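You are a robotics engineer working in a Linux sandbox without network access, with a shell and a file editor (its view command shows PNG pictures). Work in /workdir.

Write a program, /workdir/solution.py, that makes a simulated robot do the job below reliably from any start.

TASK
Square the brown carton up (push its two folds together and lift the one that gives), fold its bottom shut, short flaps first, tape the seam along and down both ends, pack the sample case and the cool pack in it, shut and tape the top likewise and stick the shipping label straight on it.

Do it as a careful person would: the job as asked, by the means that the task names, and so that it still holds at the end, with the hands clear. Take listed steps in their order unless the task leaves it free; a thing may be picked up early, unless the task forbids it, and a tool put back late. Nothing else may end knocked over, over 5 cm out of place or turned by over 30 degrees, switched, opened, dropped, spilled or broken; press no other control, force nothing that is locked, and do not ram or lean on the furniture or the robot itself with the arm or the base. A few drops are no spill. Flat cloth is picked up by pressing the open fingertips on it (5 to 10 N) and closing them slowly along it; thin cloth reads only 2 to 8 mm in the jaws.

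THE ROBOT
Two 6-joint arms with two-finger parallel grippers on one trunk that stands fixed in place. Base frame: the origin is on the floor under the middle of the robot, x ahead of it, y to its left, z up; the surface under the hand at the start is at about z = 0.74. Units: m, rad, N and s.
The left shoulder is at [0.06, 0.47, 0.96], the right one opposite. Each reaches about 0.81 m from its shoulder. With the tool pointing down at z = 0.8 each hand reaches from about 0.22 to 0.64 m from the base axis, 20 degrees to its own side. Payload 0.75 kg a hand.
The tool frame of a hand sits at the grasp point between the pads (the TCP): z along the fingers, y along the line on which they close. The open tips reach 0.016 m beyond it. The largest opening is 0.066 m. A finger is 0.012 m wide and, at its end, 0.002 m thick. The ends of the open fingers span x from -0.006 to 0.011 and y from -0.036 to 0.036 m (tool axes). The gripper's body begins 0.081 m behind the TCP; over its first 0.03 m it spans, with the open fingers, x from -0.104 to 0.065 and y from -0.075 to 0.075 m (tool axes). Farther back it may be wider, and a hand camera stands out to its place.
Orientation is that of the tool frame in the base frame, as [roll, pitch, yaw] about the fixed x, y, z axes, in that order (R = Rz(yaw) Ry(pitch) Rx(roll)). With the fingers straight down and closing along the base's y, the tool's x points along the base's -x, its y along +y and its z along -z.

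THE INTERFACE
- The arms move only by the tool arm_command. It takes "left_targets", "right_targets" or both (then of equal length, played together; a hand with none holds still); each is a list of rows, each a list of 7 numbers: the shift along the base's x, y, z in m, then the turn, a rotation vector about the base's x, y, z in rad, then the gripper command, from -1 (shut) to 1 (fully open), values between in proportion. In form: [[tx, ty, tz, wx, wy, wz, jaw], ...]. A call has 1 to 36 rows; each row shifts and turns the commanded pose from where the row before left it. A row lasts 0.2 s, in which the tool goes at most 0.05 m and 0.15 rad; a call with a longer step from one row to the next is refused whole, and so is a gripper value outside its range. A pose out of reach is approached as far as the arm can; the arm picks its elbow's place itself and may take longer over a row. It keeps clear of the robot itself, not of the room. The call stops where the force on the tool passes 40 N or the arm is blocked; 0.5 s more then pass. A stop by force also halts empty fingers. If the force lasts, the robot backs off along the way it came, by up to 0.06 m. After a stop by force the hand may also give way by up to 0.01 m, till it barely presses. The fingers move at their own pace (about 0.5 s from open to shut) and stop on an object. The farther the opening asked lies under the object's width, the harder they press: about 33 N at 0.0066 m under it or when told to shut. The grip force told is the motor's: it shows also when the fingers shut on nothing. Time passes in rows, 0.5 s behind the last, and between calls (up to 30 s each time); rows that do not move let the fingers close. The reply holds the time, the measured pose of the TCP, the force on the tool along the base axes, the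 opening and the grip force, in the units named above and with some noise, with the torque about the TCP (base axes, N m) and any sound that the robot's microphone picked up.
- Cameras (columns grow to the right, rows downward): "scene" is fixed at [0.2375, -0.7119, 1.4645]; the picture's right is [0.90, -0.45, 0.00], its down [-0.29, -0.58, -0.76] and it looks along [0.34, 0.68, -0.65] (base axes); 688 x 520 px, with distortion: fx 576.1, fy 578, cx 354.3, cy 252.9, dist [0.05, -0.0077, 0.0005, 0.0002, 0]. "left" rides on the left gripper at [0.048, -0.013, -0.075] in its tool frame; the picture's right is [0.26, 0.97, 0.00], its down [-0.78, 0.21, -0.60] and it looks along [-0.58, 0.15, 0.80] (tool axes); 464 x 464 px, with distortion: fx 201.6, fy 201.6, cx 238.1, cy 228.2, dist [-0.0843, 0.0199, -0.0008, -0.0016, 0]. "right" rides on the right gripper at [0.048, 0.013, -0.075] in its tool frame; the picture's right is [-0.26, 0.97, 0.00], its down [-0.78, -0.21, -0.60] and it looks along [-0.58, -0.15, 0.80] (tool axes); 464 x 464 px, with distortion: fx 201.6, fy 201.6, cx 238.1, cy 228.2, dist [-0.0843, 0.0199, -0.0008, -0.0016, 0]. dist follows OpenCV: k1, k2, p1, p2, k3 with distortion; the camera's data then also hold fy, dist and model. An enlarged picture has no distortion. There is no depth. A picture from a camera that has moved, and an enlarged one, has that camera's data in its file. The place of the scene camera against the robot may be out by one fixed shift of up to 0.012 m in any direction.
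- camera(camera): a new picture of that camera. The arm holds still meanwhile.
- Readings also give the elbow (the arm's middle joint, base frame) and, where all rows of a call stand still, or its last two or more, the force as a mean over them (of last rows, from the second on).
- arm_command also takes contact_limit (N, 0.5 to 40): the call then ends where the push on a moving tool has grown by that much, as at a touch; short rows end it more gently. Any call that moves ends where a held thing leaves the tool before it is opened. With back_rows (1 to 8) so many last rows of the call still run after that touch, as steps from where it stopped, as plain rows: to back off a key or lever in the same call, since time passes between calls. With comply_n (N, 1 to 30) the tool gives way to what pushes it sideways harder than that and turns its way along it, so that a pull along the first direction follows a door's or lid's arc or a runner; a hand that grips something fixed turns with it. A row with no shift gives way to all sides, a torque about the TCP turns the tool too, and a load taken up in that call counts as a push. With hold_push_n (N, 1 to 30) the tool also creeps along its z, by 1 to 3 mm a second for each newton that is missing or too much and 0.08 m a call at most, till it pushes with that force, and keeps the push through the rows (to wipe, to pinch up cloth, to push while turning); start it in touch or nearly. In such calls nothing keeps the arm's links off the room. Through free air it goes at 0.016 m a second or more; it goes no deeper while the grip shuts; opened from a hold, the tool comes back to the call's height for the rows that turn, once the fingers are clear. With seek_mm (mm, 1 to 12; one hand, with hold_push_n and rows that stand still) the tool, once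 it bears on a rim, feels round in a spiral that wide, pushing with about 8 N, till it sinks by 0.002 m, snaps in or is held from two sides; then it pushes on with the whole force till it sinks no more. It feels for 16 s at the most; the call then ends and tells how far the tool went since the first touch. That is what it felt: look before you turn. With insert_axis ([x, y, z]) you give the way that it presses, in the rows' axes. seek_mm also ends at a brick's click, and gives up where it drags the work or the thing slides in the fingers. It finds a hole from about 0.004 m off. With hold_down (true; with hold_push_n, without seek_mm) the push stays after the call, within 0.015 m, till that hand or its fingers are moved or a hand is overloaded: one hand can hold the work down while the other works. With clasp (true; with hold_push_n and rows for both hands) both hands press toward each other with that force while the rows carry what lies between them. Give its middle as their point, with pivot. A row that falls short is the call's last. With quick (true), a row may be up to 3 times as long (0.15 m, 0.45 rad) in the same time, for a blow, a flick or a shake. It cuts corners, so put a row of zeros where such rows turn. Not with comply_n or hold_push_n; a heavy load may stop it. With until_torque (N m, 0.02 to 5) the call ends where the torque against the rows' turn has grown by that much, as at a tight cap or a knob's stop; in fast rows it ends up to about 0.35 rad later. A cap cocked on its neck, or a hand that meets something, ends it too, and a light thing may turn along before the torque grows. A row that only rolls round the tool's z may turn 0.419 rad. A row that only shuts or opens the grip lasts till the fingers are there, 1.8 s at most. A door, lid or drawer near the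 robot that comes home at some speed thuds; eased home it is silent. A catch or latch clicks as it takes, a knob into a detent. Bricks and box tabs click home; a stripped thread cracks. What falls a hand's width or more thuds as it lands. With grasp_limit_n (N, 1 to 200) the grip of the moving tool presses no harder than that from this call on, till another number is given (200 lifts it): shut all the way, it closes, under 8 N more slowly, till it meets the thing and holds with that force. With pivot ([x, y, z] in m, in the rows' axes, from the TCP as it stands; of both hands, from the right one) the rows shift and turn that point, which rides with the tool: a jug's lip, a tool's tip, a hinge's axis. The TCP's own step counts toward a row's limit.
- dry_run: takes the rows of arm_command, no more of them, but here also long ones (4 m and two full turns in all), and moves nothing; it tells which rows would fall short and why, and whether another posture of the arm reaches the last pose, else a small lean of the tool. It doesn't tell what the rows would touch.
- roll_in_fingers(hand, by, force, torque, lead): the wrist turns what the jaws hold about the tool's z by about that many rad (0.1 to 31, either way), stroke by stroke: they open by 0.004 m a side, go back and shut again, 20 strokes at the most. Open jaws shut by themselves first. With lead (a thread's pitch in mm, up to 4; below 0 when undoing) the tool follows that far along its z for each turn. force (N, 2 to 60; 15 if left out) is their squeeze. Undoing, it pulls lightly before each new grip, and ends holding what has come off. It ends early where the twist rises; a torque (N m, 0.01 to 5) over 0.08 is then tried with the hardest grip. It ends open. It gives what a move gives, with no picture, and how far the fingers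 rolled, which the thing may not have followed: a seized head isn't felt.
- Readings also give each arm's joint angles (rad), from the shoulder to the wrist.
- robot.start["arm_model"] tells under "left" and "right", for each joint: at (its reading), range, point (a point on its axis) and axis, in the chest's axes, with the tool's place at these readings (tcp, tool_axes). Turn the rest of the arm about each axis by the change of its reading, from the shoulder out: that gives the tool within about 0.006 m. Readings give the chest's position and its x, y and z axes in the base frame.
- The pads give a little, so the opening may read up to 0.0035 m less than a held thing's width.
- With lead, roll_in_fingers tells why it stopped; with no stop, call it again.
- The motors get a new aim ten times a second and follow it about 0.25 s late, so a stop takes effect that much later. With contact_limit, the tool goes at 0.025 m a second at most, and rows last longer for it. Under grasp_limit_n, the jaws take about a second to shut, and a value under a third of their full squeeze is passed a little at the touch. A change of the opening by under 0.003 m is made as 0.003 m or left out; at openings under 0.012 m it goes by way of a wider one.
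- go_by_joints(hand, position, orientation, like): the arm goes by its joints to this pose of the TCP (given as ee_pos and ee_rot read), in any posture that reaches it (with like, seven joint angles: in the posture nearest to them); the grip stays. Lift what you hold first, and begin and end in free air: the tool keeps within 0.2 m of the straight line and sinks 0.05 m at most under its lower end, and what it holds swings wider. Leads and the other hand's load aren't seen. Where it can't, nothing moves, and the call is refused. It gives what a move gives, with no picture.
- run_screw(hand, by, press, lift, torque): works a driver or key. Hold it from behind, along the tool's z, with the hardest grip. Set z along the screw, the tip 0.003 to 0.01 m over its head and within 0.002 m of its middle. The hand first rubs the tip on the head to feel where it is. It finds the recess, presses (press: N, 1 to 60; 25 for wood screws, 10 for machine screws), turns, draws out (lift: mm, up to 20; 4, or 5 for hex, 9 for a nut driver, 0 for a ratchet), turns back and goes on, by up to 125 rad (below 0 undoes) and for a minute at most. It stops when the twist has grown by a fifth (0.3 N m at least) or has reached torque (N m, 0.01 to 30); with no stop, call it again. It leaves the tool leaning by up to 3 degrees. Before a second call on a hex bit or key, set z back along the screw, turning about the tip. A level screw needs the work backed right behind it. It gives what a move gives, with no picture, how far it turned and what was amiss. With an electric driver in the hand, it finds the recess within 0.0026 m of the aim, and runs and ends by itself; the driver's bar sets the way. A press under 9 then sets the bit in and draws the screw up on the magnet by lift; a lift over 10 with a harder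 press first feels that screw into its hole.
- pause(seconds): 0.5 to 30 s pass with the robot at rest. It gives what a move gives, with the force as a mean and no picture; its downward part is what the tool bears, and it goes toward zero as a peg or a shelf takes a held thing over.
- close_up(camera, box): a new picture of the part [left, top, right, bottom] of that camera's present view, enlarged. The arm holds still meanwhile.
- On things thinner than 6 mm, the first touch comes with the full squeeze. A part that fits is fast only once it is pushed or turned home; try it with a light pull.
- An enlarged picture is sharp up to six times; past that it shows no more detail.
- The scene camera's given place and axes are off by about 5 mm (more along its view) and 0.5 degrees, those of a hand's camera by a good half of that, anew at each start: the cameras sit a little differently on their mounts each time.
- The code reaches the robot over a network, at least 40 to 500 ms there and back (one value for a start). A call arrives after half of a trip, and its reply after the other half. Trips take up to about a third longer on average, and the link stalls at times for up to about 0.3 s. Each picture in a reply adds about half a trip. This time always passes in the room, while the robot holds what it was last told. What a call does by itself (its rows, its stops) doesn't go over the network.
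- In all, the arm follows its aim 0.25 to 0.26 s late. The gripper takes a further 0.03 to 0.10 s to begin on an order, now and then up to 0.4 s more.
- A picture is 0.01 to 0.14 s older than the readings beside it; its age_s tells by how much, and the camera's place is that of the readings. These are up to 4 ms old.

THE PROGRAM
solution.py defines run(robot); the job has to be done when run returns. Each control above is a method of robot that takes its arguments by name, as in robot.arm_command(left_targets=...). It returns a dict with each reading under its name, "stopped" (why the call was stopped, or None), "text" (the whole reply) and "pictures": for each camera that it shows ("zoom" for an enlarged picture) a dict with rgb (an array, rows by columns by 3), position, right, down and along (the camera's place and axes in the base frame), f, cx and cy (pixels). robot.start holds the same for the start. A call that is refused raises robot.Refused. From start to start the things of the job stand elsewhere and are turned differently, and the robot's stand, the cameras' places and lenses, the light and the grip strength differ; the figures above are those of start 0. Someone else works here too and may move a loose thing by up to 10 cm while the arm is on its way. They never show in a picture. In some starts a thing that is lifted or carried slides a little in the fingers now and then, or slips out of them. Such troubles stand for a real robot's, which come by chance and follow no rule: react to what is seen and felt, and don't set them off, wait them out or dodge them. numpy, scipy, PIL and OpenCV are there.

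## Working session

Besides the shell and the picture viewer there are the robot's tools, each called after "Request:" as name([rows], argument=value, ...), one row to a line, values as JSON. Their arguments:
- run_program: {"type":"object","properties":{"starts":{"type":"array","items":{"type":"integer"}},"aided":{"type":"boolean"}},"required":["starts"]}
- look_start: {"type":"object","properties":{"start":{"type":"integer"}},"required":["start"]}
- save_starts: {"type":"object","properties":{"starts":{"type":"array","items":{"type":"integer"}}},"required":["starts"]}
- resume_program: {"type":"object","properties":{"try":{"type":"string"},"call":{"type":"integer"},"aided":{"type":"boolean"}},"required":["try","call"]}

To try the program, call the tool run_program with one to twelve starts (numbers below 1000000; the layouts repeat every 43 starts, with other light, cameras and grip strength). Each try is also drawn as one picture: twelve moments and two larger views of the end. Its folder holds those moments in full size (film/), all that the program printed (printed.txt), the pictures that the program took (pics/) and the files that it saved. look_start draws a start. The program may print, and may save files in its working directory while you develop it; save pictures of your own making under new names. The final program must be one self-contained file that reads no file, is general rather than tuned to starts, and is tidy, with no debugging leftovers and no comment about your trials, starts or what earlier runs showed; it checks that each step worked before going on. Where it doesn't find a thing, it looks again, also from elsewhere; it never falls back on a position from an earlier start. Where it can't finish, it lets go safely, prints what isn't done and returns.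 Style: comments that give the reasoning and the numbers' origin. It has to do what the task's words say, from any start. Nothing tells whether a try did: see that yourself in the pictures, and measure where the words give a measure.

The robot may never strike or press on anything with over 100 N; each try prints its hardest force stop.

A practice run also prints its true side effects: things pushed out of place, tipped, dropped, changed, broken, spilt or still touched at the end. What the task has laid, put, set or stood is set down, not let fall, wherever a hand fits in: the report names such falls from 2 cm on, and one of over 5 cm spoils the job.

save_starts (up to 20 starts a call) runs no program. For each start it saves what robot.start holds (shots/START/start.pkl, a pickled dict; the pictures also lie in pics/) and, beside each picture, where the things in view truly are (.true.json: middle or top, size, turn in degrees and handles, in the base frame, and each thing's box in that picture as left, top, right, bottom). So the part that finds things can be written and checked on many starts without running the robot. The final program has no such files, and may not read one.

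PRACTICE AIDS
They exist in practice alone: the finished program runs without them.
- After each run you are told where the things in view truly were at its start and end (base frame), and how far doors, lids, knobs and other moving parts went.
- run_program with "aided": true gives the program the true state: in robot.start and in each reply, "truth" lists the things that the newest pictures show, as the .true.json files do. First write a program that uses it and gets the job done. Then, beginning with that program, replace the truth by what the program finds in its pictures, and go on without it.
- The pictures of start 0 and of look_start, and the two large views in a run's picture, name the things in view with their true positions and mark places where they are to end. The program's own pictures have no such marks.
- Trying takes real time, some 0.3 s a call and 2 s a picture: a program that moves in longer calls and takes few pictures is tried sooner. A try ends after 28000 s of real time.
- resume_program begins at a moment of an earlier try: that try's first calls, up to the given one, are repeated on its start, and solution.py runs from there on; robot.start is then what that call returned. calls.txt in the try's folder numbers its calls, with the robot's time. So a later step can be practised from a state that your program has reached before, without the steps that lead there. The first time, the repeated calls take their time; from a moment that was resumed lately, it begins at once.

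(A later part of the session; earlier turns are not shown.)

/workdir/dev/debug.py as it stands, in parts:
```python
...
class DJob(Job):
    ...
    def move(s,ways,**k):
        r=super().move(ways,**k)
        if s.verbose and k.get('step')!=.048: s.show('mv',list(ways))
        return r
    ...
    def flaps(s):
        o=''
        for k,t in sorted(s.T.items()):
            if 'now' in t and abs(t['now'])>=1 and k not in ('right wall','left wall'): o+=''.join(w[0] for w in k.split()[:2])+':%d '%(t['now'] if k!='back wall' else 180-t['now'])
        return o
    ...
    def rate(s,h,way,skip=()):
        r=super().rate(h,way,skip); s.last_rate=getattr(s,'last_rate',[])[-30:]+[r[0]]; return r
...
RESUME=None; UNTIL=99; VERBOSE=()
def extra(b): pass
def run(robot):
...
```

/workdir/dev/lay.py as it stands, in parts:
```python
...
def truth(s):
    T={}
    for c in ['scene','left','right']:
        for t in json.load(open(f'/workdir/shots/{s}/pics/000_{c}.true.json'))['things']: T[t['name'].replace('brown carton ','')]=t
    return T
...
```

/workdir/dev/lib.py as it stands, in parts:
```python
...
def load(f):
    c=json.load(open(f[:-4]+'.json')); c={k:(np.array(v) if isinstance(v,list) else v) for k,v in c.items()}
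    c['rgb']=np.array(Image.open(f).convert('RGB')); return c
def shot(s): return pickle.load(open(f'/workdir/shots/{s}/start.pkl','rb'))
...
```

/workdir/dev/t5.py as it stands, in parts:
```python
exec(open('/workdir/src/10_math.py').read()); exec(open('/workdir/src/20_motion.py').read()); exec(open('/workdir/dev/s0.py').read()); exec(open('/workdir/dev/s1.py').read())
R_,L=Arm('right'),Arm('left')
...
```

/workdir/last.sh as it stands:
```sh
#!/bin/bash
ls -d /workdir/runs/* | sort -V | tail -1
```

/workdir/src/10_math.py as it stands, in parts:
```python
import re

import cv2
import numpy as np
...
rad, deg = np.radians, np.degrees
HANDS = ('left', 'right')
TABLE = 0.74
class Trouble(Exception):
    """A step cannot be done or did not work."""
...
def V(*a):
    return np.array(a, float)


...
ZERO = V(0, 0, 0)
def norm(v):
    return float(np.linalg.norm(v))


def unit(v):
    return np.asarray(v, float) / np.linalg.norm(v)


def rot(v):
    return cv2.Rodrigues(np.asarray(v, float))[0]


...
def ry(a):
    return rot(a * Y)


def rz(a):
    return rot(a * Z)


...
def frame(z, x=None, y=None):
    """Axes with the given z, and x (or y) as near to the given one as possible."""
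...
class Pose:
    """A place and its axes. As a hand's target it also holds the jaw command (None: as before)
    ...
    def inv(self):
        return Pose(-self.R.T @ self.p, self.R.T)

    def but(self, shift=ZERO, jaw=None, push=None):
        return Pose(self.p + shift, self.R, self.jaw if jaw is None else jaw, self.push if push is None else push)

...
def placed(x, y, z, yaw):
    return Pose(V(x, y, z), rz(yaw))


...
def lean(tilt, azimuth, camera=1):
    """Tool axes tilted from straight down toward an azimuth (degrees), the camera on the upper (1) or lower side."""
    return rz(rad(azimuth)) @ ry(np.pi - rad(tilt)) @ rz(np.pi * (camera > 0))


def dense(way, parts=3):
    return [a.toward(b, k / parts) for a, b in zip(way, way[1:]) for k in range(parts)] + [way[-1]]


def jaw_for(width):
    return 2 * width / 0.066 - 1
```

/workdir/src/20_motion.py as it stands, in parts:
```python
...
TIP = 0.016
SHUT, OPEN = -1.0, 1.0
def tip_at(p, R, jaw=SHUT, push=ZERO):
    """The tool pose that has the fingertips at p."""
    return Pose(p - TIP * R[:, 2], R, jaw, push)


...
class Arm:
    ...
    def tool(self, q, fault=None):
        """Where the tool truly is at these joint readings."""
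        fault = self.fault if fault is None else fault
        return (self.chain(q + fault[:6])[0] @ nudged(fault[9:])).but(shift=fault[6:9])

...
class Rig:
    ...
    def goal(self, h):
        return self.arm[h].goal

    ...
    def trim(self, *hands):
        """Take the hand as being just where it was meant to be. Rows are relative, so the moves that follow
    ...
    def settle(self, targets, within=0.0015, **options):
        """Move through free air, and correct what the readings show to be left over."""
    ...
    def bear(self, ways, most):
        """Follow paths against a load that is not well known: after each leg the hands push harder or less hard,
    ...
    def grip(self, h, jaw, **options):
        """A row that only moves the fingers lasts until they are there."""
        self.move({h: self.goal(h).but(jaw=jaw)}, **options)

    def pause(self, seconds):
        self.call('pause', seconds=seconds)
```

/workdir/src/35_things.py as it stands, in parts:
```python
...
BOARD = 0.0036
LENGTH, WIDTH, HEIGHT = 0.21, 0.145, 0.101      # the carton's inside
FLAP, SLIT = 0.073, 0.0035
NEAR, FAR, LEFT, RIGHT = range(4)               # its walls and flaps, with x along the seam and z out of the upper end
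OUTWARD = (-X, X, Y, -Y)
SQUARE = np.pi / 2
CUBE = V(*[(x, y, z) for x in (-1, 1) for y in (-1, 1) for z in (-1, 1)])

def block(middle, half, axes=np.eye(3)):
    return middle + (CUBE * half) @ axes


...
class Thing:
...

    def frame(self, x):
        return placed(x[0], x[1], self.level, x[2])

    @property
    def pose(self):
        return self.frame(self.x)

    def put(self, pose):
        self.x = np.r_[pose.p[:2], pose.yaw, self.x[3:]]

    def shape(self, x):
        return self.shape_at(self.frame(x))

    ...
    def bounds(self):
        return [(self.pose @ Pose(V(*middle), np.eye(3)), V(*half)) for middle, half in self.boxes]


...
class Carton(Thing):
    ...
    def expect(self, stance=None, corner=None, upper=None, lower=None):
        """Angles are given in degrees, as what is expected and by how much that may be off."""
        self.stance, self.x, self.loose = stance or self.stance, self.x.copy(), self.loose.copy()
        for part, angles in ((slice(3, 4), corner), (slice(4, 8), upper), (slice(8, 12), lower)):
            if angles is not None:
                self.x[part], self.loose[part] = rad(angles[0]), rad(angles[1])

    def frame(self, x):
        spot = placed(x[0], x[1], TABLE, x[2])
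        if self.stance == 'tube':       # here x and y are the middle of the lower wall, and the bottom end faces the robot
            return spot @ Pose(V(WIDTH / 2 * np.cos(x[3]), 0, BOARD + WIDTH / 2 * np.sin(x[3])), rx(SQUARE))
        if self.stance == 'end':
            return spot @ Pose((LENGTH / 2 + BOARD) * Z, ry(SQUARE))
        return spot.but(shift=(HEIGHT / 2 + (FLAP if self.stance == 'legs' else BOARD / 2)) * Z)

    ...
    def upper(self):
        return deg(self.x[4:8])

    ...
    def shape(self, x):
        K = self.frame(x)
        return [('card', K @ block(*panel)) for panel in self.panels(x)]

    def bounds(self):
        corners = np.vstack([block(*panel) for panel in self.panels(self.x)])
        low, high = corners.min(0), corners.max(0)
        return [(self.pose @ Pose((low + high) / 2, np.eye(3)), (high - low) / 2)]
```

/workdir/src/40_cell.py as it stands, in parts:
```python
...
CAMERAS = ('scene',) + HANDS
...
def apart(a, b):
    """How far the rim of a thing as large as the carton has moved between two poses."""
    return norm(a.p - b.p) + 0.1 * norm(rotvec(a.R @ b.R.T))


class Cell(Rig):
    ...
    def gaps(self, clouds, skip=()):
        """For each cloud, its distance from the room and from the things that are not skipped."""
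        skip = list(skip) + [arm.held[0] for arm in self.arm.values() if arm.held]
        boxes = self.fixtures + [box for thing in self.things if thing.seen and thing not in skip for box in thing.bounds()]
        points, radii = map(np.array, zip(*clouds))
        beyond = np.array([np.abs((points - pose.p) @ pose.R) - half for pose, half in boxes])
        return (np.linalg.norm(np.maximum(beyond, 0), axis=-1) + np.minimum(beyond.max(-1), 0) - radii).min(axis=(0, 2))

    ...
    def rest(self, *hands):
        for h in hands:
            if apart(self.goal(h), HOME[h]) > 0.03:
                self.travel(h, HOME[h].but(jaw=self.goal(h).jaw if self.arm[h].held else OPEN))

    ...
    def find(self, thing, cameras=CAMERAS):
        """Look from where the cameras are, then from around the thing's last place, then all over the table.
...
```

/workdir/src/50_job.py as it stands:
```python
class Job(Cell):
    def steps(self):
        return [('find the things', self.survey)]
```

```bash
cd /workdir; cat > logs.sh <<'E'
#!/bin/bash
# logs of the newest run number; $1 = grep pattern
cd /workdir; N=$(basename $(./last.sh) | cut -d_ -f1); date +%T
for d in runs/${N}_*; do echo "#### $d"; grep -E "${1:-.}" $d/log.txt | cut -c1-${2:-220}; done
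E
chmod +x logs.sh; ./logs.sh
```

```text
10:33:21
#### runs/070_start17
== 0 find the things (call 0, t 0, real 0)
  [5] saw carton s 0.98/93 [424 -184] -115 [2 0 0 0 0] e[2 -12] -0.9 | bw:2 
  [19] saw carton slrlllrrr 0.98/1094 [426 -176] -115 [2 0 0 0 0] e[4 -4] -0.7 | bw:2 
  [19] saw cool pack slrlllrrr 1.00/104 [351 165] 79 e[6 -2 0] 0.2
  [19] saw sample case slrlllrrr 0.97/111 [454 145] 79 e[6 -3 0] 0.1
  [19] saw tape gun slrlllrrr 0.85/359 [493 -510] -14 e[2 -4 0] -0.3
  [19] saw shipping label slrlllrrr 0.66/103 [606 93] -22 e[4 -4 0] 0.1
== 1 ALL DONE (call 19, t 38, real 28)
  [23] saw carton slr 0.99/218 [426 -175] -115 [2 0 0 0 0] e[4 -3] -0.7 | bw:2 
  [27] mv |r[383 -241 769] e[2 2 4] F[-1 0 17] w66 C[422 -172 742] y-114 t0 bw:2 
  [28] mv |r[404 -245 769] e[-5 10 4] F[-8 -1 13] w66 C[442 -177 742] y-114 t0 bw:2 
  [32] saw carton slr 0.98/220 [446 -182] -114 [2 0 0 0 0] e[4 -4] 0.1 | bw:2 
   asked 6 (0, 0.03, 0) got [-3 21 0] 0.013663399528583545
  [35] mv |r[402 -249 769] e[0 1 4] F[-1 -1 24] w66 C[442 -178 742] y-114 t0 bw:2 
  [36] mv |r[385 -244 769] e[10 -6 4] F[9 0 14] w66 C[425 -172 742] y-113 t0 bw:2 
  [40] saw carton slr 0.96/223 [424 -172] -114 [2 0 0 0 0] e[4 -4] 0.1 | bw:2 
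   asked 12 (0, -0.03, 0) got [0 -24 0] -0.0003986678500499075
  [44] mv |r[382 -242 770] e[2 -2 4] F[-2 -1 21] w66 C[420 -168 742] y-114 t0 bw:2 
  [45] mv |r[371 -259 770] e[3 9 5] F[5 7 11] w66 C[410 -184 744] y-113 t1 bw:2 
  [49] saw carton slr 0.95/215 [412 -191] -113 [2 0 0 0 0] e[4 -4] -0.7 | bw:2 
   asked 8 (0.03, 0, 0) got [22 -3 0] 0.021798208609598958
  [52] mv |r[369 -259 769] e[-1 1 4] F[-2 -1 22] w66 C[408 -187 742] y-112 t0 bw:2 
  [53] mv |r[382 -257 770] e[-6 11 4] F[-10 -1 17] w66 C[405 -177 743] y-99 t1 bw:2 
  [57] saw carton slr 1.00/236 [412 -184] -98 [2 0 0 0 0] e[5 -4] -0.1 | bw:2 
   asked 8 (0, 0, 0.25) got [-6 -3 0] 0.2551527123371753
#### runs/070_start4
== 0 find the things (call 0, t 0, real 0)
  [5] saw carton s 0.99/124 [473 -163] -106 [2 0 0 0 0] e[-3 -4] -0.4 | bw:2 
  [19] saw carton slrlllrrr 0.97/1066 [474 -159] -106 [2 0 0 0 0] e[-2 0] -0.4 | bw:2 
  [19] saw cool pack slrlllrrr 1.00/98 [398 134] -88 e[1 2 1] 0.0
  [19] saw sample case slrlllrrr 0.99/125 [502 136] 92 e[1 -1 0] -0.4
  [19] saw tape gun slrlllrrr 0.82/359 [531 -478] -16 e[-4 -3 0] 0.3
  [19] saw shipping label slrlllrrr 0.73/100 [664 125] -23 e[1 -3 0] -0.8
== 1 ALL DONE (call 19, t 34, real 26)
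  [23] saw carton slr 0.98/217 [474 -161] -106 [2 0 0 0 0] e[-2 -2] -0.4 | bw:2 
  [25] mv |r[439 -233 769] e[0 1 4] F[-1 -1 16] w66 C[477 -158 742] y-106 t0 bw:2 
  [26] mv |r[461 -233 769] e[-7 9 4] F[-9 -2 13] w66 C[499 -158 742] y-106 t0 bw:2 
  [30] saw carton slr 0.96/213 [499 -160] -107 [2 0 0 0 0] e[-3 -2] -0.2 | bw:2 
   asked 6 (0, 0.03, 0) got [-8 24 0] -0.014310915964249155
  [34] mv |r[466 -231 770] e[2 2 4] F[-2 -1 20] w66 
  [35] mv |r[447 -230 770] e[12 -6 4] F[9 0 14] w66 
  [39] saw carton slr 0.99/218 [479 -157] -108 [2 0 0 0 0] e[-2 -2] -0.8 | bw:2 
   asked 12 (0, -0.03, 0) got [3 -21 0] -0.009508634659331579
  [43] mv |r[442 -228 770] e[0 1 5] F[1 0 17] w66 C[483 -154 742] y-107 t0 bw:2 
  [44] mv |r[433 -248 770] e[-1 10 5] F[4 6 11] w66 C[472 -172 743] y-106 t1 bw:2 
  [48] saw carton slr 0.99/213 [469 -177] -106 [2 0 0 0 0] e[-2 -1] -0.1 | bw:2 
   asked 8 (0.03, 0, 0) got [22 -3 0] 0.02827283217200755
  [51] mv |r[435 -250 770] e[0 1 5] F[-3 -2 16] w66 C[472 -175 742] y-106 t0 bw:2 
  [52] mv |r[450 -246 770] e[-4 11 5] F[-7 0 16] w66 C[469 -165 743] y-92 t1 bw:2 
  [56] saw carton slr 0.99/211 [467 -168] -92 [2 0 0 0 0] e[-3 -1] -0.6 | bw:2 
   asked 8 (0, 0, 0.25) got [-8 -4 0] 0.2534335448390153
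```

```bash
cd /workdir
cat > src/50_carton.py <<'E'
# ---------------------------------------------------------------- opening, turning and shifting the carton

# Where the carton is closed and taped, its seam pointing at the robot: farther off the gun does not reach the far
# wall, nearer by it has no room between the near wall and the trunk.
BENCH = V(0.385, -0.135)


def stop_at(x, z, tilt, force=0):
    """The shut left fingers as a stop at the left fold, in the axes of the flat carton."""
    return tip_at(V(x, 0, z), lean(tilt, 0, -1), SHUT, force * X)


def claw_at(x, z, push=ZERO):
    """The outer finger of the open right hand at the right fold. It leans, as the fold opens only under an edge."""
    R = lean(22, 180) @ rz(-SQUARE)
    return tip_at(V(x, 0, z) - 0.033 * R[:, 1] * np.sign(R[0, 1]), R, OPEN, push)


def lifting(hinge, corner, slide=0, squeeze=0, down=0, beyond=0):
    """The claw on the arc of the right fold: it pushes toward the left fold, and along the wall to stay hooked in."""
    wall = V(np.cos(rad(corner)), 0, np.sin(rad(corner)))
    x, _, z = hinge + slide * X + (WIDTH + beyond) * wall
    return claw_at(x, z, -squeeze * unit(LENGTH * X + WIDTH * wall) - down * wall)


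def squaring_ways():
    """For each distance that the carton may slide to make room for the left hand, the ways of both hands."""
    hinge = V(0.1, 0, 0.004)
    return {slide: dict(left=[stop_at(-0.12, 0.09, 20), stop_at(-0.118, 0.002, 20), stop_at(slide - 0.115, 0.014, 50),
                              stop_at(slide - 0.13, 0.05, 48), stop_at(slide - 0.17, 0.12, 45)],
                        right=[claw_at(0.265, 0.09), claw_at(0.265, 0.002), lifting(hinge, 40), lifting(hinge, 92, slide),
                               lifting(hinge, 134, slide)]) for slide in (0.08, 0.11, 0.04, 0)}


def turning_path(start, end, corners):
    """Poses from one stance to another, with the lowest corner just off the table in between."""
    between = [start.toward(end, f) for f in np.linspace(0, 1, 7)]
    return [start] + [pose.but(shift=(TABLE + 0.015 - (pose @ corners)[:, 2].min()) * Z) for pose in between] + [end]


class CartonWork(Cell):

    def clearance(self, spots):
        """How far the carton would be from the other things at these spots; what is lower than 15 mm does not count."""
        outline = np.vstack([corners for _, corners in self.carton.shape(self.carton.x)])
        low, high = [f(self.carton.spot.inv() @ outline, 0) for f in (np.min, np.max)]
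        rim = V(*[(x, y, 0.015) for x in np.linspace(low[0], high[0], 7) for y in np.linspace(low[1], high[1], 7)])
        return self.gaps([(spot @ rim, np.zeros(len(rim))) for spot in spots], [self.carton]).min()

    def squaring_room(self, spot):
        """The margin that the hands have for squaring the carton at a spot, and the slide that gives it."""
        return max(((min(self.rate(h, [spot @ pose for pose in way], [self.carton])[0] for h, way in ways.items()), slide)
                    for slide, ways in squaring_ways().items()), key=lambda t: min(t[0], 0.12))

    def lay_out(self):
        """Drag the flat carton to where both hands have room to work on it, unless it lies there."""
        carton = self.carton
        for _ in range(4):
            here = carton.spot
            spots = [placed(x, here.p[1] + dy, TABLE, rad(yaw)) for x in (0.35, 0.375, 0.4, 0.425)
                     for dy in (0, -0.02, 0.02, -0.045, 0.045) for yaw in range(-100, -59, 10)]
            best = (-np.inf, None)
            for spot in [here] + sorted(spots, key=lambda s: apart(s, placed(0.375, here.p[1], TABLE, rad(-80)))):
                if spot is here or self.clearance(dense([here, spot], 4)[1:]) > 0.005:
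                    room = self.squaring_room(spot)[0] + 0.03 * (spot is here)
                    best = max(best, (room, spot), key=lambda t: t[0])
                    if room > 0.12:
                        break
            if best[1] is here:
                return
            self.drag(best[1])

    def drag(self, spot):
        """The fingertips grip card better than the table does, so it follows them; open, they turn it too."""
        carton = self.carton
        bearing = deg(np.arctan2(*(carton.pose.p - self.arm['right'].shoulder)[1::-1]) - carton.x[2])
        presses = {(tilt, y): tip_at(V(WIDTH / 2, y, 0.012), lean(tilt, bearing, -1), OPEN) for y in (0, -0.04) for tilt in (10, 25, 35)}
        chosen = self.approach(carton, lambda: carton.spot, right={
            choice: [press.but(shift=0.09 * Z), press, carton.spot.inv() @ spot @ press] for choice, press in presses.items()})
        press = presses[chosen['right']]
        self.settle(dict(right=carton.spot @ press.but(shift=0.015 * Z)))
        self.move(dict(right=[carton.spot @ press, carton.spot @ press.but(push=-6 * Z)]), step=0.005)
        self.bear(dict(right=[carton.spot.toward(spot, f) @ press.but(push=-6 * Z) for f in (0.2, 0.6, 1, 1)]), 6)
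        self.move(dict(right=[spot @ press, spot @ press.but(shift=0.09 * Z)]))
        carton.put(spot)
        self.find(carton)

    def square(self):
        """Push the two folds together and lift the right one, then fold it well over so that it springs back square."""
        carton = self.carton
        self.lay_out()
        slide = self.squaring_room(carton.spot)[1]
        self.approach(carton, lambda: carton.spot, **{h: {slide: way} for h, way in squaring_ways()[slide].items()})
        spot = carton.spot

        def go(step, **ways):
            if not self.move({h: [spot @ pose for pose in way] for h, way in ways.items()}, step=step):
                raise Trouble('the carton jams as it is opened')

        def off(h, pose):
            return spot.inv() @ self.read(h).p - pose.p

        # The folds are only 7 mm thick, so each hand feels for the table.
        self.settle(dict(left=spot @ stop_at(-0.118, 0.02, 20), right=spot @ claw_at(0.265, 0.02)))
        self.move(dict(left=spot @ stop_at(-0.118, -0.012, 20)), contact_limit=4)
        low = off('left', stop_at(0, 0, 20))[2]
        self.move(dict(right=spot @ claw_at(0.265, -0.012)), contact_limit=4)
        floor = off('right', claw_at(0, 0))[2]
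        if max(abs(low), abs(floor)) > 0.007:
            raise Trouble('the fingers did not come down on the table beside the carton')
        go(0.005, left=[stop_at(-0.118, low + 0.01, 20)], right=[claw_at(0.265, floor + 0.02)])
        self.trim(*HANDS)
        # Met above its hinge while the left one is met below, the right fold is the one that gives.
        self.settle(dict(left=spot @ stop_at(-0.118, low, 20), right=spot @ claw_at(0.26, floor + 0.009)), step=0.005)
        go(0.005, right=[claw_at(0.228, floor + 0.009)])
        x, hinge = off('left', stop_at(0, 0, 20))[0], V(off('right', claw_at(0, 0))[0] - WIDTH, 0, floor + 0.004)
        go(0.03, left=[stop_at(x, low, 20, 6)], right=[lifting(hinge, 2, 0, 8)])
        go(0.005, left=[stop_at(x, low, 20, 13)], right=[lifting(hinge, 10, 0, 15)])
        go(0.01, left=[stop_at(x, low, 20, 11), stop_at(x, low, 20, 4)], right=[lifting(hinge, 20, 0, 13), lifting(hinge, 40, 0, 5, 2)])
        # The left hand leans out of the rising wall's way.
        go(0.01, left=[stop_at(x + slide * k / 5.5, low + 0.005 + 0.001 * k, 20 + 4 * k, 2) for k in range(1, 6)],
           right=[lifting(hinge, 40 + 8 * k, slide * k / 5.5, 2, 4) for k in range(1, 6)])
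        go(0.005, left=[stop_at(x + slide, 0.014, 50, 3)], right=[lifting(hinge, 92, slide, 2, 7)])
        go(0.015, left=squaring_ways()[slide]['left'][-2:] + [stop_at(slide - 0.22, 0.24, 30)],
           right=[lifting(hinge, corner, slide, 1, 8) for corner in (98, 103)])
        go(0.01, right=[lifting(hinge, corner, slide, 1, 5) for corner in (110, 118, 126, 134)])
        self.pause(8)       # the creases set with time
        go(0.01, right=[lifting(hinge, corner, slide, beyond=beyond) for corner, beyond in (
            (126, 0.002), (116, 0.003), (106, 0.004), (96, 0.006), (86, 0.012), (76, 0.03), (72, 0.08))])
        carton.put(spot.but(shift=spot.R @ X * (slide - 0.007)))
        carton.expect(corner=(90, 20))
        self.find(carton)
        if abs(carton.x[3] - SQUARE) > rad(20):
            raise Trouble('the carton has not opened up square')

    def turn(self, stance, spots, wall):
        """Clasp the carton between the shut fingertips of both hands and give it a quarter turn into a new stance,
        at the first of the spots that leaves the hands room. wall is the one that faces left."""
        carton = self.carton
        (box, half), = carton.bounds()
        corners = carton.pose.inv() @ box @ block(ZERO, half)
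        outward = dict(left=OUTWARD[wall], right=-OUTWARD[wall])

        def path(spot):
            return turning_path(carton.pose, carton.frame(np.r_[spot.p[:2], spot.yaw, carton.x[3:]], stance), corners)

        def clasps(h, spot):
            # The fingers point at the wall's middle and, half way through the turn, downward.
            n, poses = outward[h], path(spot)
            down = frame(n, x=-poses[len(poses) // 2].R[2])[:, 0]
            for slant, swing, side in product((35, 25, 45), (0, -15, 15, -30, 30), (-1, 1)):
                toward = rot(n * rad(swing)) @ down
                R = frame(toward * np.sin(rad(slant)) - n * np.cos(rad(slant)), x=side * toward)
                if slant < 40 or side < 0:
                    yield tip_at(n * (REACH[wall] + BOARD / 2 + 0.006 * np.sin(rad(slant))) - 0.01 * Z * (wall == LEFT), R)

        def way(h, clasp, spot):
            clear, poses = clasp.but(shift=0.03 * outward[h]), path(spot)
            return [(poses[0] @ clear).but(shift=0.06 * Z), poses[0] @ clear] + [pose @ clasp for pose in poses[::2]] + [poses[-1] @ clear]

        best = (-np.inf, None, None)
        for spot in spots:
            if self.clearance([spot]) > 0:
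                rated = {h: max(((self.rate(h, way(h, c, spot), [carton])[0], c) for c in clasps(h, spot)), key=lambda t: min(t[0], 0.15))
                         for h in HANDS}
                best = max(best, (min(room for room, _ in rated.values()), spot, rated), key=lambda t: t[0])
                if best[0] > 0.1:
                    break
        _, spot, rated = best
        if not rated:
            raise Trouble('there is no room to turn the carton')
        clasp = {h: rated[h][1] for h in HANDS}
        self.approach(carton, lambda: carton.pose, **{h: {0: [carton.pose.inv() @ p for p in way(h, clasp[h], spot)]} for h in HANDS})
        poses = path(spot)
        self.settle({h: [poses[0] @ clasp[h].but(shift=gap * outward[h]) for gap in (0.03, 0.015)] for h in HANDS})
        # 6 N hold the carton against turning between the tips; more would shear it.
        pressed = {h: clasp[h].but(push=-6 * outward[h]) for h in HANDS}
        self.move({h: poses[0] @ pressed[h] for h in HANDS}, step=0.005)
        self.move({h: [pose @ pressed[h] for pose in poses[1:]] for h in HANDS}, step=0.012, turn=0.07)
        self.move({h: [poses[-1] @ clasp[h].but(shift=gap * outward[h]) for gap in (0, 0.03)] for h in HANDS}, step=0.01)
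        self.move({h: self.goal(h).but(shift=0.08 * Z) for h in HANDS})
        carton.put(spot)
        carton.expect(stance)

    def bottom_up(self):
        carton = self.carton
        here = placed(*carton.pose.p[:2], TABLE, carton.x[2])
        self.turn('legs', [here] + [here.toward(placed(0.37, y, TABLE, rad(-85)), 0.7) for y in (here.p[1], -0.13)], NEAR)
        carton.expect(corner=(90, 10), upper=(0, 2), lower=(0, 1))
        self.find(carton)

    def stand_up(self, stance, x):
        """One of the two quarter turns, away from the robot, that bring the taped bottom down."""
        carton = self.carton
        self.turn(stance, [placed(x, y, TABLE, 0) for y in (-0.13, -0.11, -0.15, -0.09, -0.17)], LEFT)
        if stance == 'upright':
            carton.expect(upper=(0, 3), lower=(90, 0.5))
        self.find(carton)

    def shift(self, flap, spots, lift):
        """Take the carton through some spots by one of its standing flaps."""
        carton, n = self.carton, OUTWARD[flap]
        pinches = {(tilt, side): Pose(n * REACH[flap] + 0.04 * Z, rot(n * rad(tilt)) @ frame(-Z, y=side * n), jaw_for(0.035))
                   for tilt in (0, 20, -20) for side in (1, -1)}

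        def path():
            return [spot.but(shift=(carton.rim.p[2] - TABLE + lift) * Z) for spot in dense([carton.spot] + spots, 2)]

        pinch = pinches[self.approach(carton, lambda: carton.rim, right={
            choice: [pinch.but(shift=0.07 * Z), pinch] + [carton.rim.inv() @ pose @ pinch for pose in path()[::2]]
            for choice, pinch in pinches.items()})['right']]
        self.settle(dict(right=carton.rim @ pinch), step=0.015)
        self.grip('right', SHUT, grasp_limit_n=20)
        self.move(dict(right=[pose @ pinch.but(jaw=SHUT) for pose in path()]), step=0.012, turn=0.08)
        carton.put(spots[-1])
        self.settle(dict(right=carton.rim @ pinch.but(jaw=SHUT)), step=0.01)
        self.grip('right', pinch.jaw)
        self.move(dict(right=carton.rim @ pinch.but(shift=0.08 * Z)))
        self.find(carton)

    def to_bench(self, yaw):
        """The empty carton is lifted by a long flap and turned where it has room; the packed one is pulled by a short one."""
        carton, bench = self.carton, placed(*BENCH, TABLE, rad(yaw))
        for _ in range(4):
            if norm(carton.x[:2] - BENCH) < 0.01 and abs(carton.x[2] - bench.yaw) < rad(3):
                return
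            if carton.stance == 'upright':
                self.shift(NEAR, [bench], 0)
            elif abs(carton.x[2] - bench.yaw) < rad(20):
                self.shift(RIGHT, [bench], 0.015)
            else:
                turns = [[placed(BENCH[0], BENCH[1] + dy, TABLE, a) for a in (carton.x[2], bench.yaw)] for dy in (0, 0.03, -0.03, 0.06, -0.06)]
                self.shift(RIGHT, max(turns, key=lambda spots: self.clearance(dense(spots, 6))) + [bench], 0.02)
        raise Trouble('the carton does not stay in its place')


E
cat > src/60_flaps.py <<'E'
# ---------------------------------------------------------------- folding the flaps
# Poses are in the axes of the carton's rim. A flap springs back by four tenths of the angle that it was folded to.

LONG_FLAP = dict(left=LEFT, right=RIGHT)


def on_flap(flap, angle, radius, R, force=0, gap=0, aside=ZERO, face=1):
    """Shut fingertips on the outer (1) or inner face of a flap that is folded in by an angle, at a radius from its hinge."""
    n, a = OUTWARD[flap], rad(angle)
    hinge = n * REACH[flap] - BOARD * Z * (flap in (NEAR, FAR)) + aside
    along, out = Z * np.cos(a) - n * np.sin(a), face * (n * np.cos(a) + Z * np.sin(a))
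    return tip_at(hinge + radius * along + out * (BOARD / 2 + gap + 0.006 * abs(R[:, 0] @ out)), R, SHUT, -force * out)


def folding_force(angle):
    """A crease resists with up to 0.3 N m."""
    return np.interp(angle, (-20, 10, 40, 100, 137), (1, 2, 3.5, 5, 7))


def on_near_flap(azimuth, loaded, angle, gap=0):
    """The sample case stops this flap at 116 degrees."""
    angle = min(angle, 116) if loaded else angle
    radius = 0.045 if loaded else np.interp(angle, (70, 137), (0.045, 0.035))
    R = lean(np.interp(angle, (10, 128), (50, 46 if loaded else 36)), azimuth, -1)
    return on_flap(NEAR, angle, radius, R, folding_force(angle) * (not gap), gap, (0.02 if loaded else -0.01) * Y)


def on_far_flap(tilt, angle, gap=0):
    R = lean(np.interp(angle, (0, 70), (tilt, 15)), 90) @ rz(SQUARE)
    return on_flap(FAR, angle, 0.045, R, folding_force(angle) * (not gap), gap)


def on_long_flap(h, azimuth, angle, gap=0):
    R = lean(np.interp(angle, (-35, 90), (55, 40)), azimuth)
    return on_flap(LONG_FLAP[h], angle, np.interp(angle, (0, 90), (0.062, 0.05)), R, folding_force(angle) * (not gap), gap, -0.01 * X)


class FlapWork(CartonWork):

    def on_rim(self, **ways):
        return {h: [self.carton.rim @ pose for pose in way] for h, way in ways.items()}

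    def splay(self):
        """Bend the long flaps outward: the gripper is wider than the room between them."""
        carton = self.carton

        def inside(h, R, angle, radius, force=0, gap=0):
            return on_flap(LONG_FLAP[h], -angle, radius, R, force, gap, -0.045 * X, face=-1)

        def way(h, R):
            return [inside(h, R, *s) for s in ((0, 0.12, 0, 0.022), (0, 0.06, 0, 0.022), (10, 0.06, 1, 0.008), (30, 0.058, 2),
                                               (50, 0.055, 2), (68, 0.055, 3), (50, 0.06), (35, 0.07, 0, 0.005), (25, 0.14))]

        leans = dict(left=[(36, -65), (42, -65), (36, -50)], right=[(30, 90), (36, 75)])
        chosen = self.approach(carton, lambda: carton.rim, **{h: {c: way(h, lean(*c)) for c in leans[h]} for h in HANDS})
        ways = self.on_rim(**{h: way(h, lean(*chosen[h])) for h in HANDS})
        self.settle({h: ways[h][:2] for h in HANDS}, step=0.012)
        self.move({h: ways[h][2:6] for h in HANDS}, step=0.008)
        self.pause(6)
        self.move({h: ways[h][6:] for h in HANDS}, step=0.015)
        carton.expect(upper=((0, 0, -32, -32), (3, 3, 15, 15)))
        self.find(carton)
        if carton.upper[LEFT:].max() > -15:
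            raise Trouble('a long flap has not been bent outward')

    def fold_short_flaps(self, loaded):
        """Both at once, so that the pushes cancel, and as deep as they go, so that they stay nearly shut.
        The near flap of the packed carton does not go deep enough for that, so the left hand stays on it."""
        carton = self.carton
        angles = (10, 25, 40, 55, 70, 85, 100, 115, 128, 137, 137)
        on = dict(left=lambda choice, *a: on_near_flap(choice, loaded, *a), right=on_far_flap)
        aside = dict(left=V(-0.02, 0.02, 0.04), right=V(0.005, -0.06, 0.04))
        chosen = self.approach(carton, lambda: carton.rim, **{h: {
            c: [on[h](c, 0, 0.022).but(shift=aside[h]), on[h](c, 0, 0.022)] + [on[h](c, a) for a in angles[::3]] for c in choices}
            for h, choices in dict(left=(-18, -26, -35), right=(25, 32, 40)).items()})
        self.settle(self.on_rim(**{h: [on[h](chosen[h], 0, 0.022)] for h in HANDS}))
        if not self.bear(self.on_rim(**{h: [on[h](chosen[h], a) for a in angles] for h in HANDS}), 5):
            raise Trouble('a short flap jams')
        leaving = self.on_rim(**{h: [on[h](chosen[h], *s) for s in ((100, 0.001), (80, 0.01), (70, 0.03), (75, 0.09))] for h in HANDS})
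        if loaded:
            self.move(dict(left=self.goal('left').but(push=-18 * Z)), step=0.005)
        self.pause(12)
        self.move({h: leaving[h] for h in HANDS[loaded:]}, step=0.012)
        carton.expect(upper=((110 if loaded else 84, 84, *carton.upper[LEFT:]), (5, 5, 5, 5)))
        return leaving['left']

    def fold_long_flaps(self, hands, press):
        """Fold them shut and keep pressing on them. The hand that is not named holds the carton meanwhile."""
        carton = self.carton

        def way(h, azimuth):
            start = carton.upper[LONG_FLAP[h]]
            return [on_long_flap(h, azimuth, start, 0.05).but(shift=0.04 * Z), on_long_flap(h, azimuth, start, 0.02)] + [
                on_long_flap(h, azimuth, angle) for angle in np.linspace(start + 12, 88, 7)]

        azimuths = dict(left=(-75, -60), right=(90, 75))
        chosen = self.approach(carton, lambda: carton.rim, **{h: {a: way(h, a) for a in azimuths[h]} for h in hands})
        ways = self.on_rim(**{h: way(h, chosen[h]) for h in hands})
        self.settle({h: ways[h][1] for h in hands})
        self.bear({h: ways[h][2:] for h in hands}, 4)
        self.move(self.on_rim(**{h: [on_long_flap(h, chosen[h], 90).but(push=-press * Z)] for h in hands}), step=0.005)
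        for h in hands:
            if self.read(h).p[2] > self.goal(h).p[2] + 0.012:
                raise Trouble('the %s long flap does not shut' % h)
            carton.x[4 + LONG_FLAP[h]] = SQUARE

    def close(self, loaded):
        carton = self.carton
        leaving = self.fold_short_flaps(loaded)
        if loaded:
            self.fold_long_flaps(['right'], 15)
            self.move(dict(left=leaving), step=0.012)
            self.fold_long_flaps(['left'], 8)
        else:
            self.fold_long_flaps(HANDS, 8)
        self.pause(10)
        self.move(self.on_rim(**{h: [on_long_flap(h, 82 * -self.arm[h].side, *s) for s in ((70, 0.001), (50, 0.001), (35, 0.06))]
                                 for h in HANDS}), step=0.012)
        carton.expect(corner=(90, 1), upper=((86, 86, 50, 50), (2, 2, 15, 15)))
        self.find(carton)
        if carton.upper[LEFT:].min() < 30:
            raise Trouble('a long flap stands open')


E
python3 - <<'E'
p='/workdir/src/35_things.py'; s=open(p).read()
s=s.replace("SQUARE = np.pi / 2\n","REACH = (V(LENGTH, LENGTH, WIDTH, WIDTH) + BOARD) / 2       # from its middle to the middle of each wall\nSQUARE = np.pi / 2\n")
s=s.replace('''    def frame(self, x):
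        spot = placed(x[0], x[1], TABLE, x[2])
        if self.stance == 'tube':''','''    def frame(self, x, stance=None):
        spot, stance = placed(x[0], x[1], TABLE, x[2]), stance or self.stance
        if stance == 'tube':''').replace("if self.stance == 'end':","if stance == 'end':").replace('''        return spot.but(shift=(HEIGHT / 2 + (FLAP if self.stance == 'legs' else BOARD / 2)) * Z)''','''        if stance == 'over':
            return spot @ Pose((HEIGHT + BOARD) / 2 * Z, ry(np.pi))
        return spot.but(shift=(HEIGHT / 2 + (FLAP if stance == 'legs' else BOARD / 2)) * Z)''')
s=s.replace("""lies on an 'end' or stands 'upright'.\"\"\"""","""lies on an 'end' or stands 'upright';
    that is the same as turned 'over', but for which end counts as the upper one.\"\"\"""")
open(p,'w').write(s)
p='/workdir/src/50_carton.py'; s=open(p).read()
s=s.replace("""        if stance == 'upright':
            carton.expect(upper=(0, 3), lower=(90, 0.5))""","""        if stance == 'over':
            carton.expect('upright', upper=(0, 3), lower=(90, 0.5))""")
open(p,'w').write(s)
p='/workdir/src/10_math.py'; s=open(p).read()
s=s.replace("import re\n","import re\nfrom itertools import product\n"); open(p,'w').write(s)
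E
cat > src/85_job.py <<'E'
class Job(FlapWork):
    def steps(self):
        return [('find the things', self.survey), ('square the carton', self.square), ('turn it bottom up', self.bottom_up),
                ('place it', self.to_bench, -3), ('splay', self.splay), ('fold the bottom shut', self.close, False)]
E
rm src/50_job.py
cat > dev/dry.py <<'E'
"""planning check without physics: python3 dev/dry.py [layouts]"""
exec(open('/workdir/dev/lib.py').read())
import traceback
KNOWN={4:{'brown carton':dict(centre=[.477,-.159],yaw=-106),'red tape gun':dict(centre=[.538,-.477],yaw=-17)},10:{'brown carton':dict(centre=[.45,-.08],yaw=-100)},13:{'red tape gun':dict(centre=[.439,-.53],yaw=-22)},17:{'red tape gun':dict(centre=[.491,-.506],yaw=-14)}}
try: KNOWN.update(pickle.load(open('/workdir/dev/known.pkl','rb')))
except FileNotFoundError: pass
class Robot:
    class Refused(Exception): pass
    def __init__(s,st): s.start=st
class Dry(Job):
    def __init__(s,n):
        super().__init__(Robot(shot(n))); T={**truth(n),**KNOWN.get(n,{})}; c=T['brown carton']; s.notes=[]; s.calls=0; s.flips=0
        T.setdefault('red tape gun',dict(centre=[c['centre'][0]+.04,c['centre'][1]-.372],yaw=0))
        for th,k in ((s.carton,'brown carton'),(s.gun,'red tape gun'),(s.label,'shipping label'),(s.case,'sample case'),(s.pack,'cool pack')):
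            th.x[:3]=*T[k]['centre'][:2],rad(T[k]['yaw']+90*(th is s.label)); th.seen=True
    def call(s,name,**k): s.calls+=1; s.flips+=name=='go_by_joints'; return dict(stopped=None,text='')
    def joints(s,h): return s.arm[h].q if s.arm[h].q is not None else super().joints(h)
    def read(s,h):
        p=s.arm[h].tool(s.arm[h].q); return p.but(shift=Z*max(0,TABLE-(p@V(0,0,TIP))[2]-(.0124 if h=='right' and s.goal(h).jaw==1 else 0)*-1)) if (p@V(0,0,TIP))[2]<TABLE+.012 else p
    def width(s,h): return .022 if s.arm[h].held and s.arm[h].held[0] is s.gun else .051 if s.arm[h].held else .001
    def heard(s,x): return True
    def view(s,name): s.calls+=1; return s
    def measure(s,*a,**k): return True
    def measure_held(s,*a,**k): return True
    def taped(s,*a,**k): return True
    def survey(s):
        s.rest(*HANDS); s.fixtures.append((placed(*(s.pack.x[:2]+s.case.x[:2])/2,TABLE,s.case.x[2]),V(.09,.11,.016)))
    def drag(s,spot): s.notes.append('drag%d,%d,%d'%(*(1e3*(spot.p-s.carton.spot.p)[:2]),deg(spot.yaw-s.carton.x[2]))); super().drag(spot)
    def approach(s,thing,origin,cameras=CAMERAS,**o):
        try: c=super().approach(thing,origin,cameras,**o)
        except Trouble:
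            s.notes.append('!'+' '.join('%.2f'%max(s.rate(h,[origin()@p for p in w],[thing])[0] for w in o[h].values()) for h in o)); raise
        s.notes.append('/'.join('%d'%(100*s.rate(h,[origin()@p for p in o[h][k]],[thing])[0]) for h,k in c.items())); return c
def dry(n):
    b=Dry(n); t0=time.time()
    for what,step,*a in b.steps():
        try: step(*a); b.notes.append('|')
        except Trouble as e: b.notes.append('TROUBLE %s: %s'%(what,e)); break
    return '%2d '%n+' '.join(b.notes)+' c%d f%d %.0fs'%(b.calls,b.flips,time.time()-t0)
if __name__=='__main__':
    from multiprocessing import Pool
    with Pool(2) as P:
        for l in P.imap(dry,[int(a) for a in sys.argv[1:]] or range(43)): print(l,flush=True)
E
OMP_NUM_THREADS=1 OPENBLAS_NUM_THREADS=1 python3 dev/dry.py 24 17 4 21 2>&1 | tail -20
```

```text
24 | drag-17,-20,0 25 12/7 | 25/25 | 25 | 8/25 | 15/23 25/25 | c127 f4 10s
17 | drag-46,0,34 25 15/14 | 17/13 | 25 | 8/25 | 15/23 25/25 | c125 f2 4s
 4 | drag-101,19,5 25 13/25 | 12/25 | 25 | 8/25 | 15/23 25/25 | c125 f2 4s
21 | drag-18,-19,22 25 6/8 | 10/15 | 25 | 8/25 | 15/23 25/25 | c122 f0 13s
```

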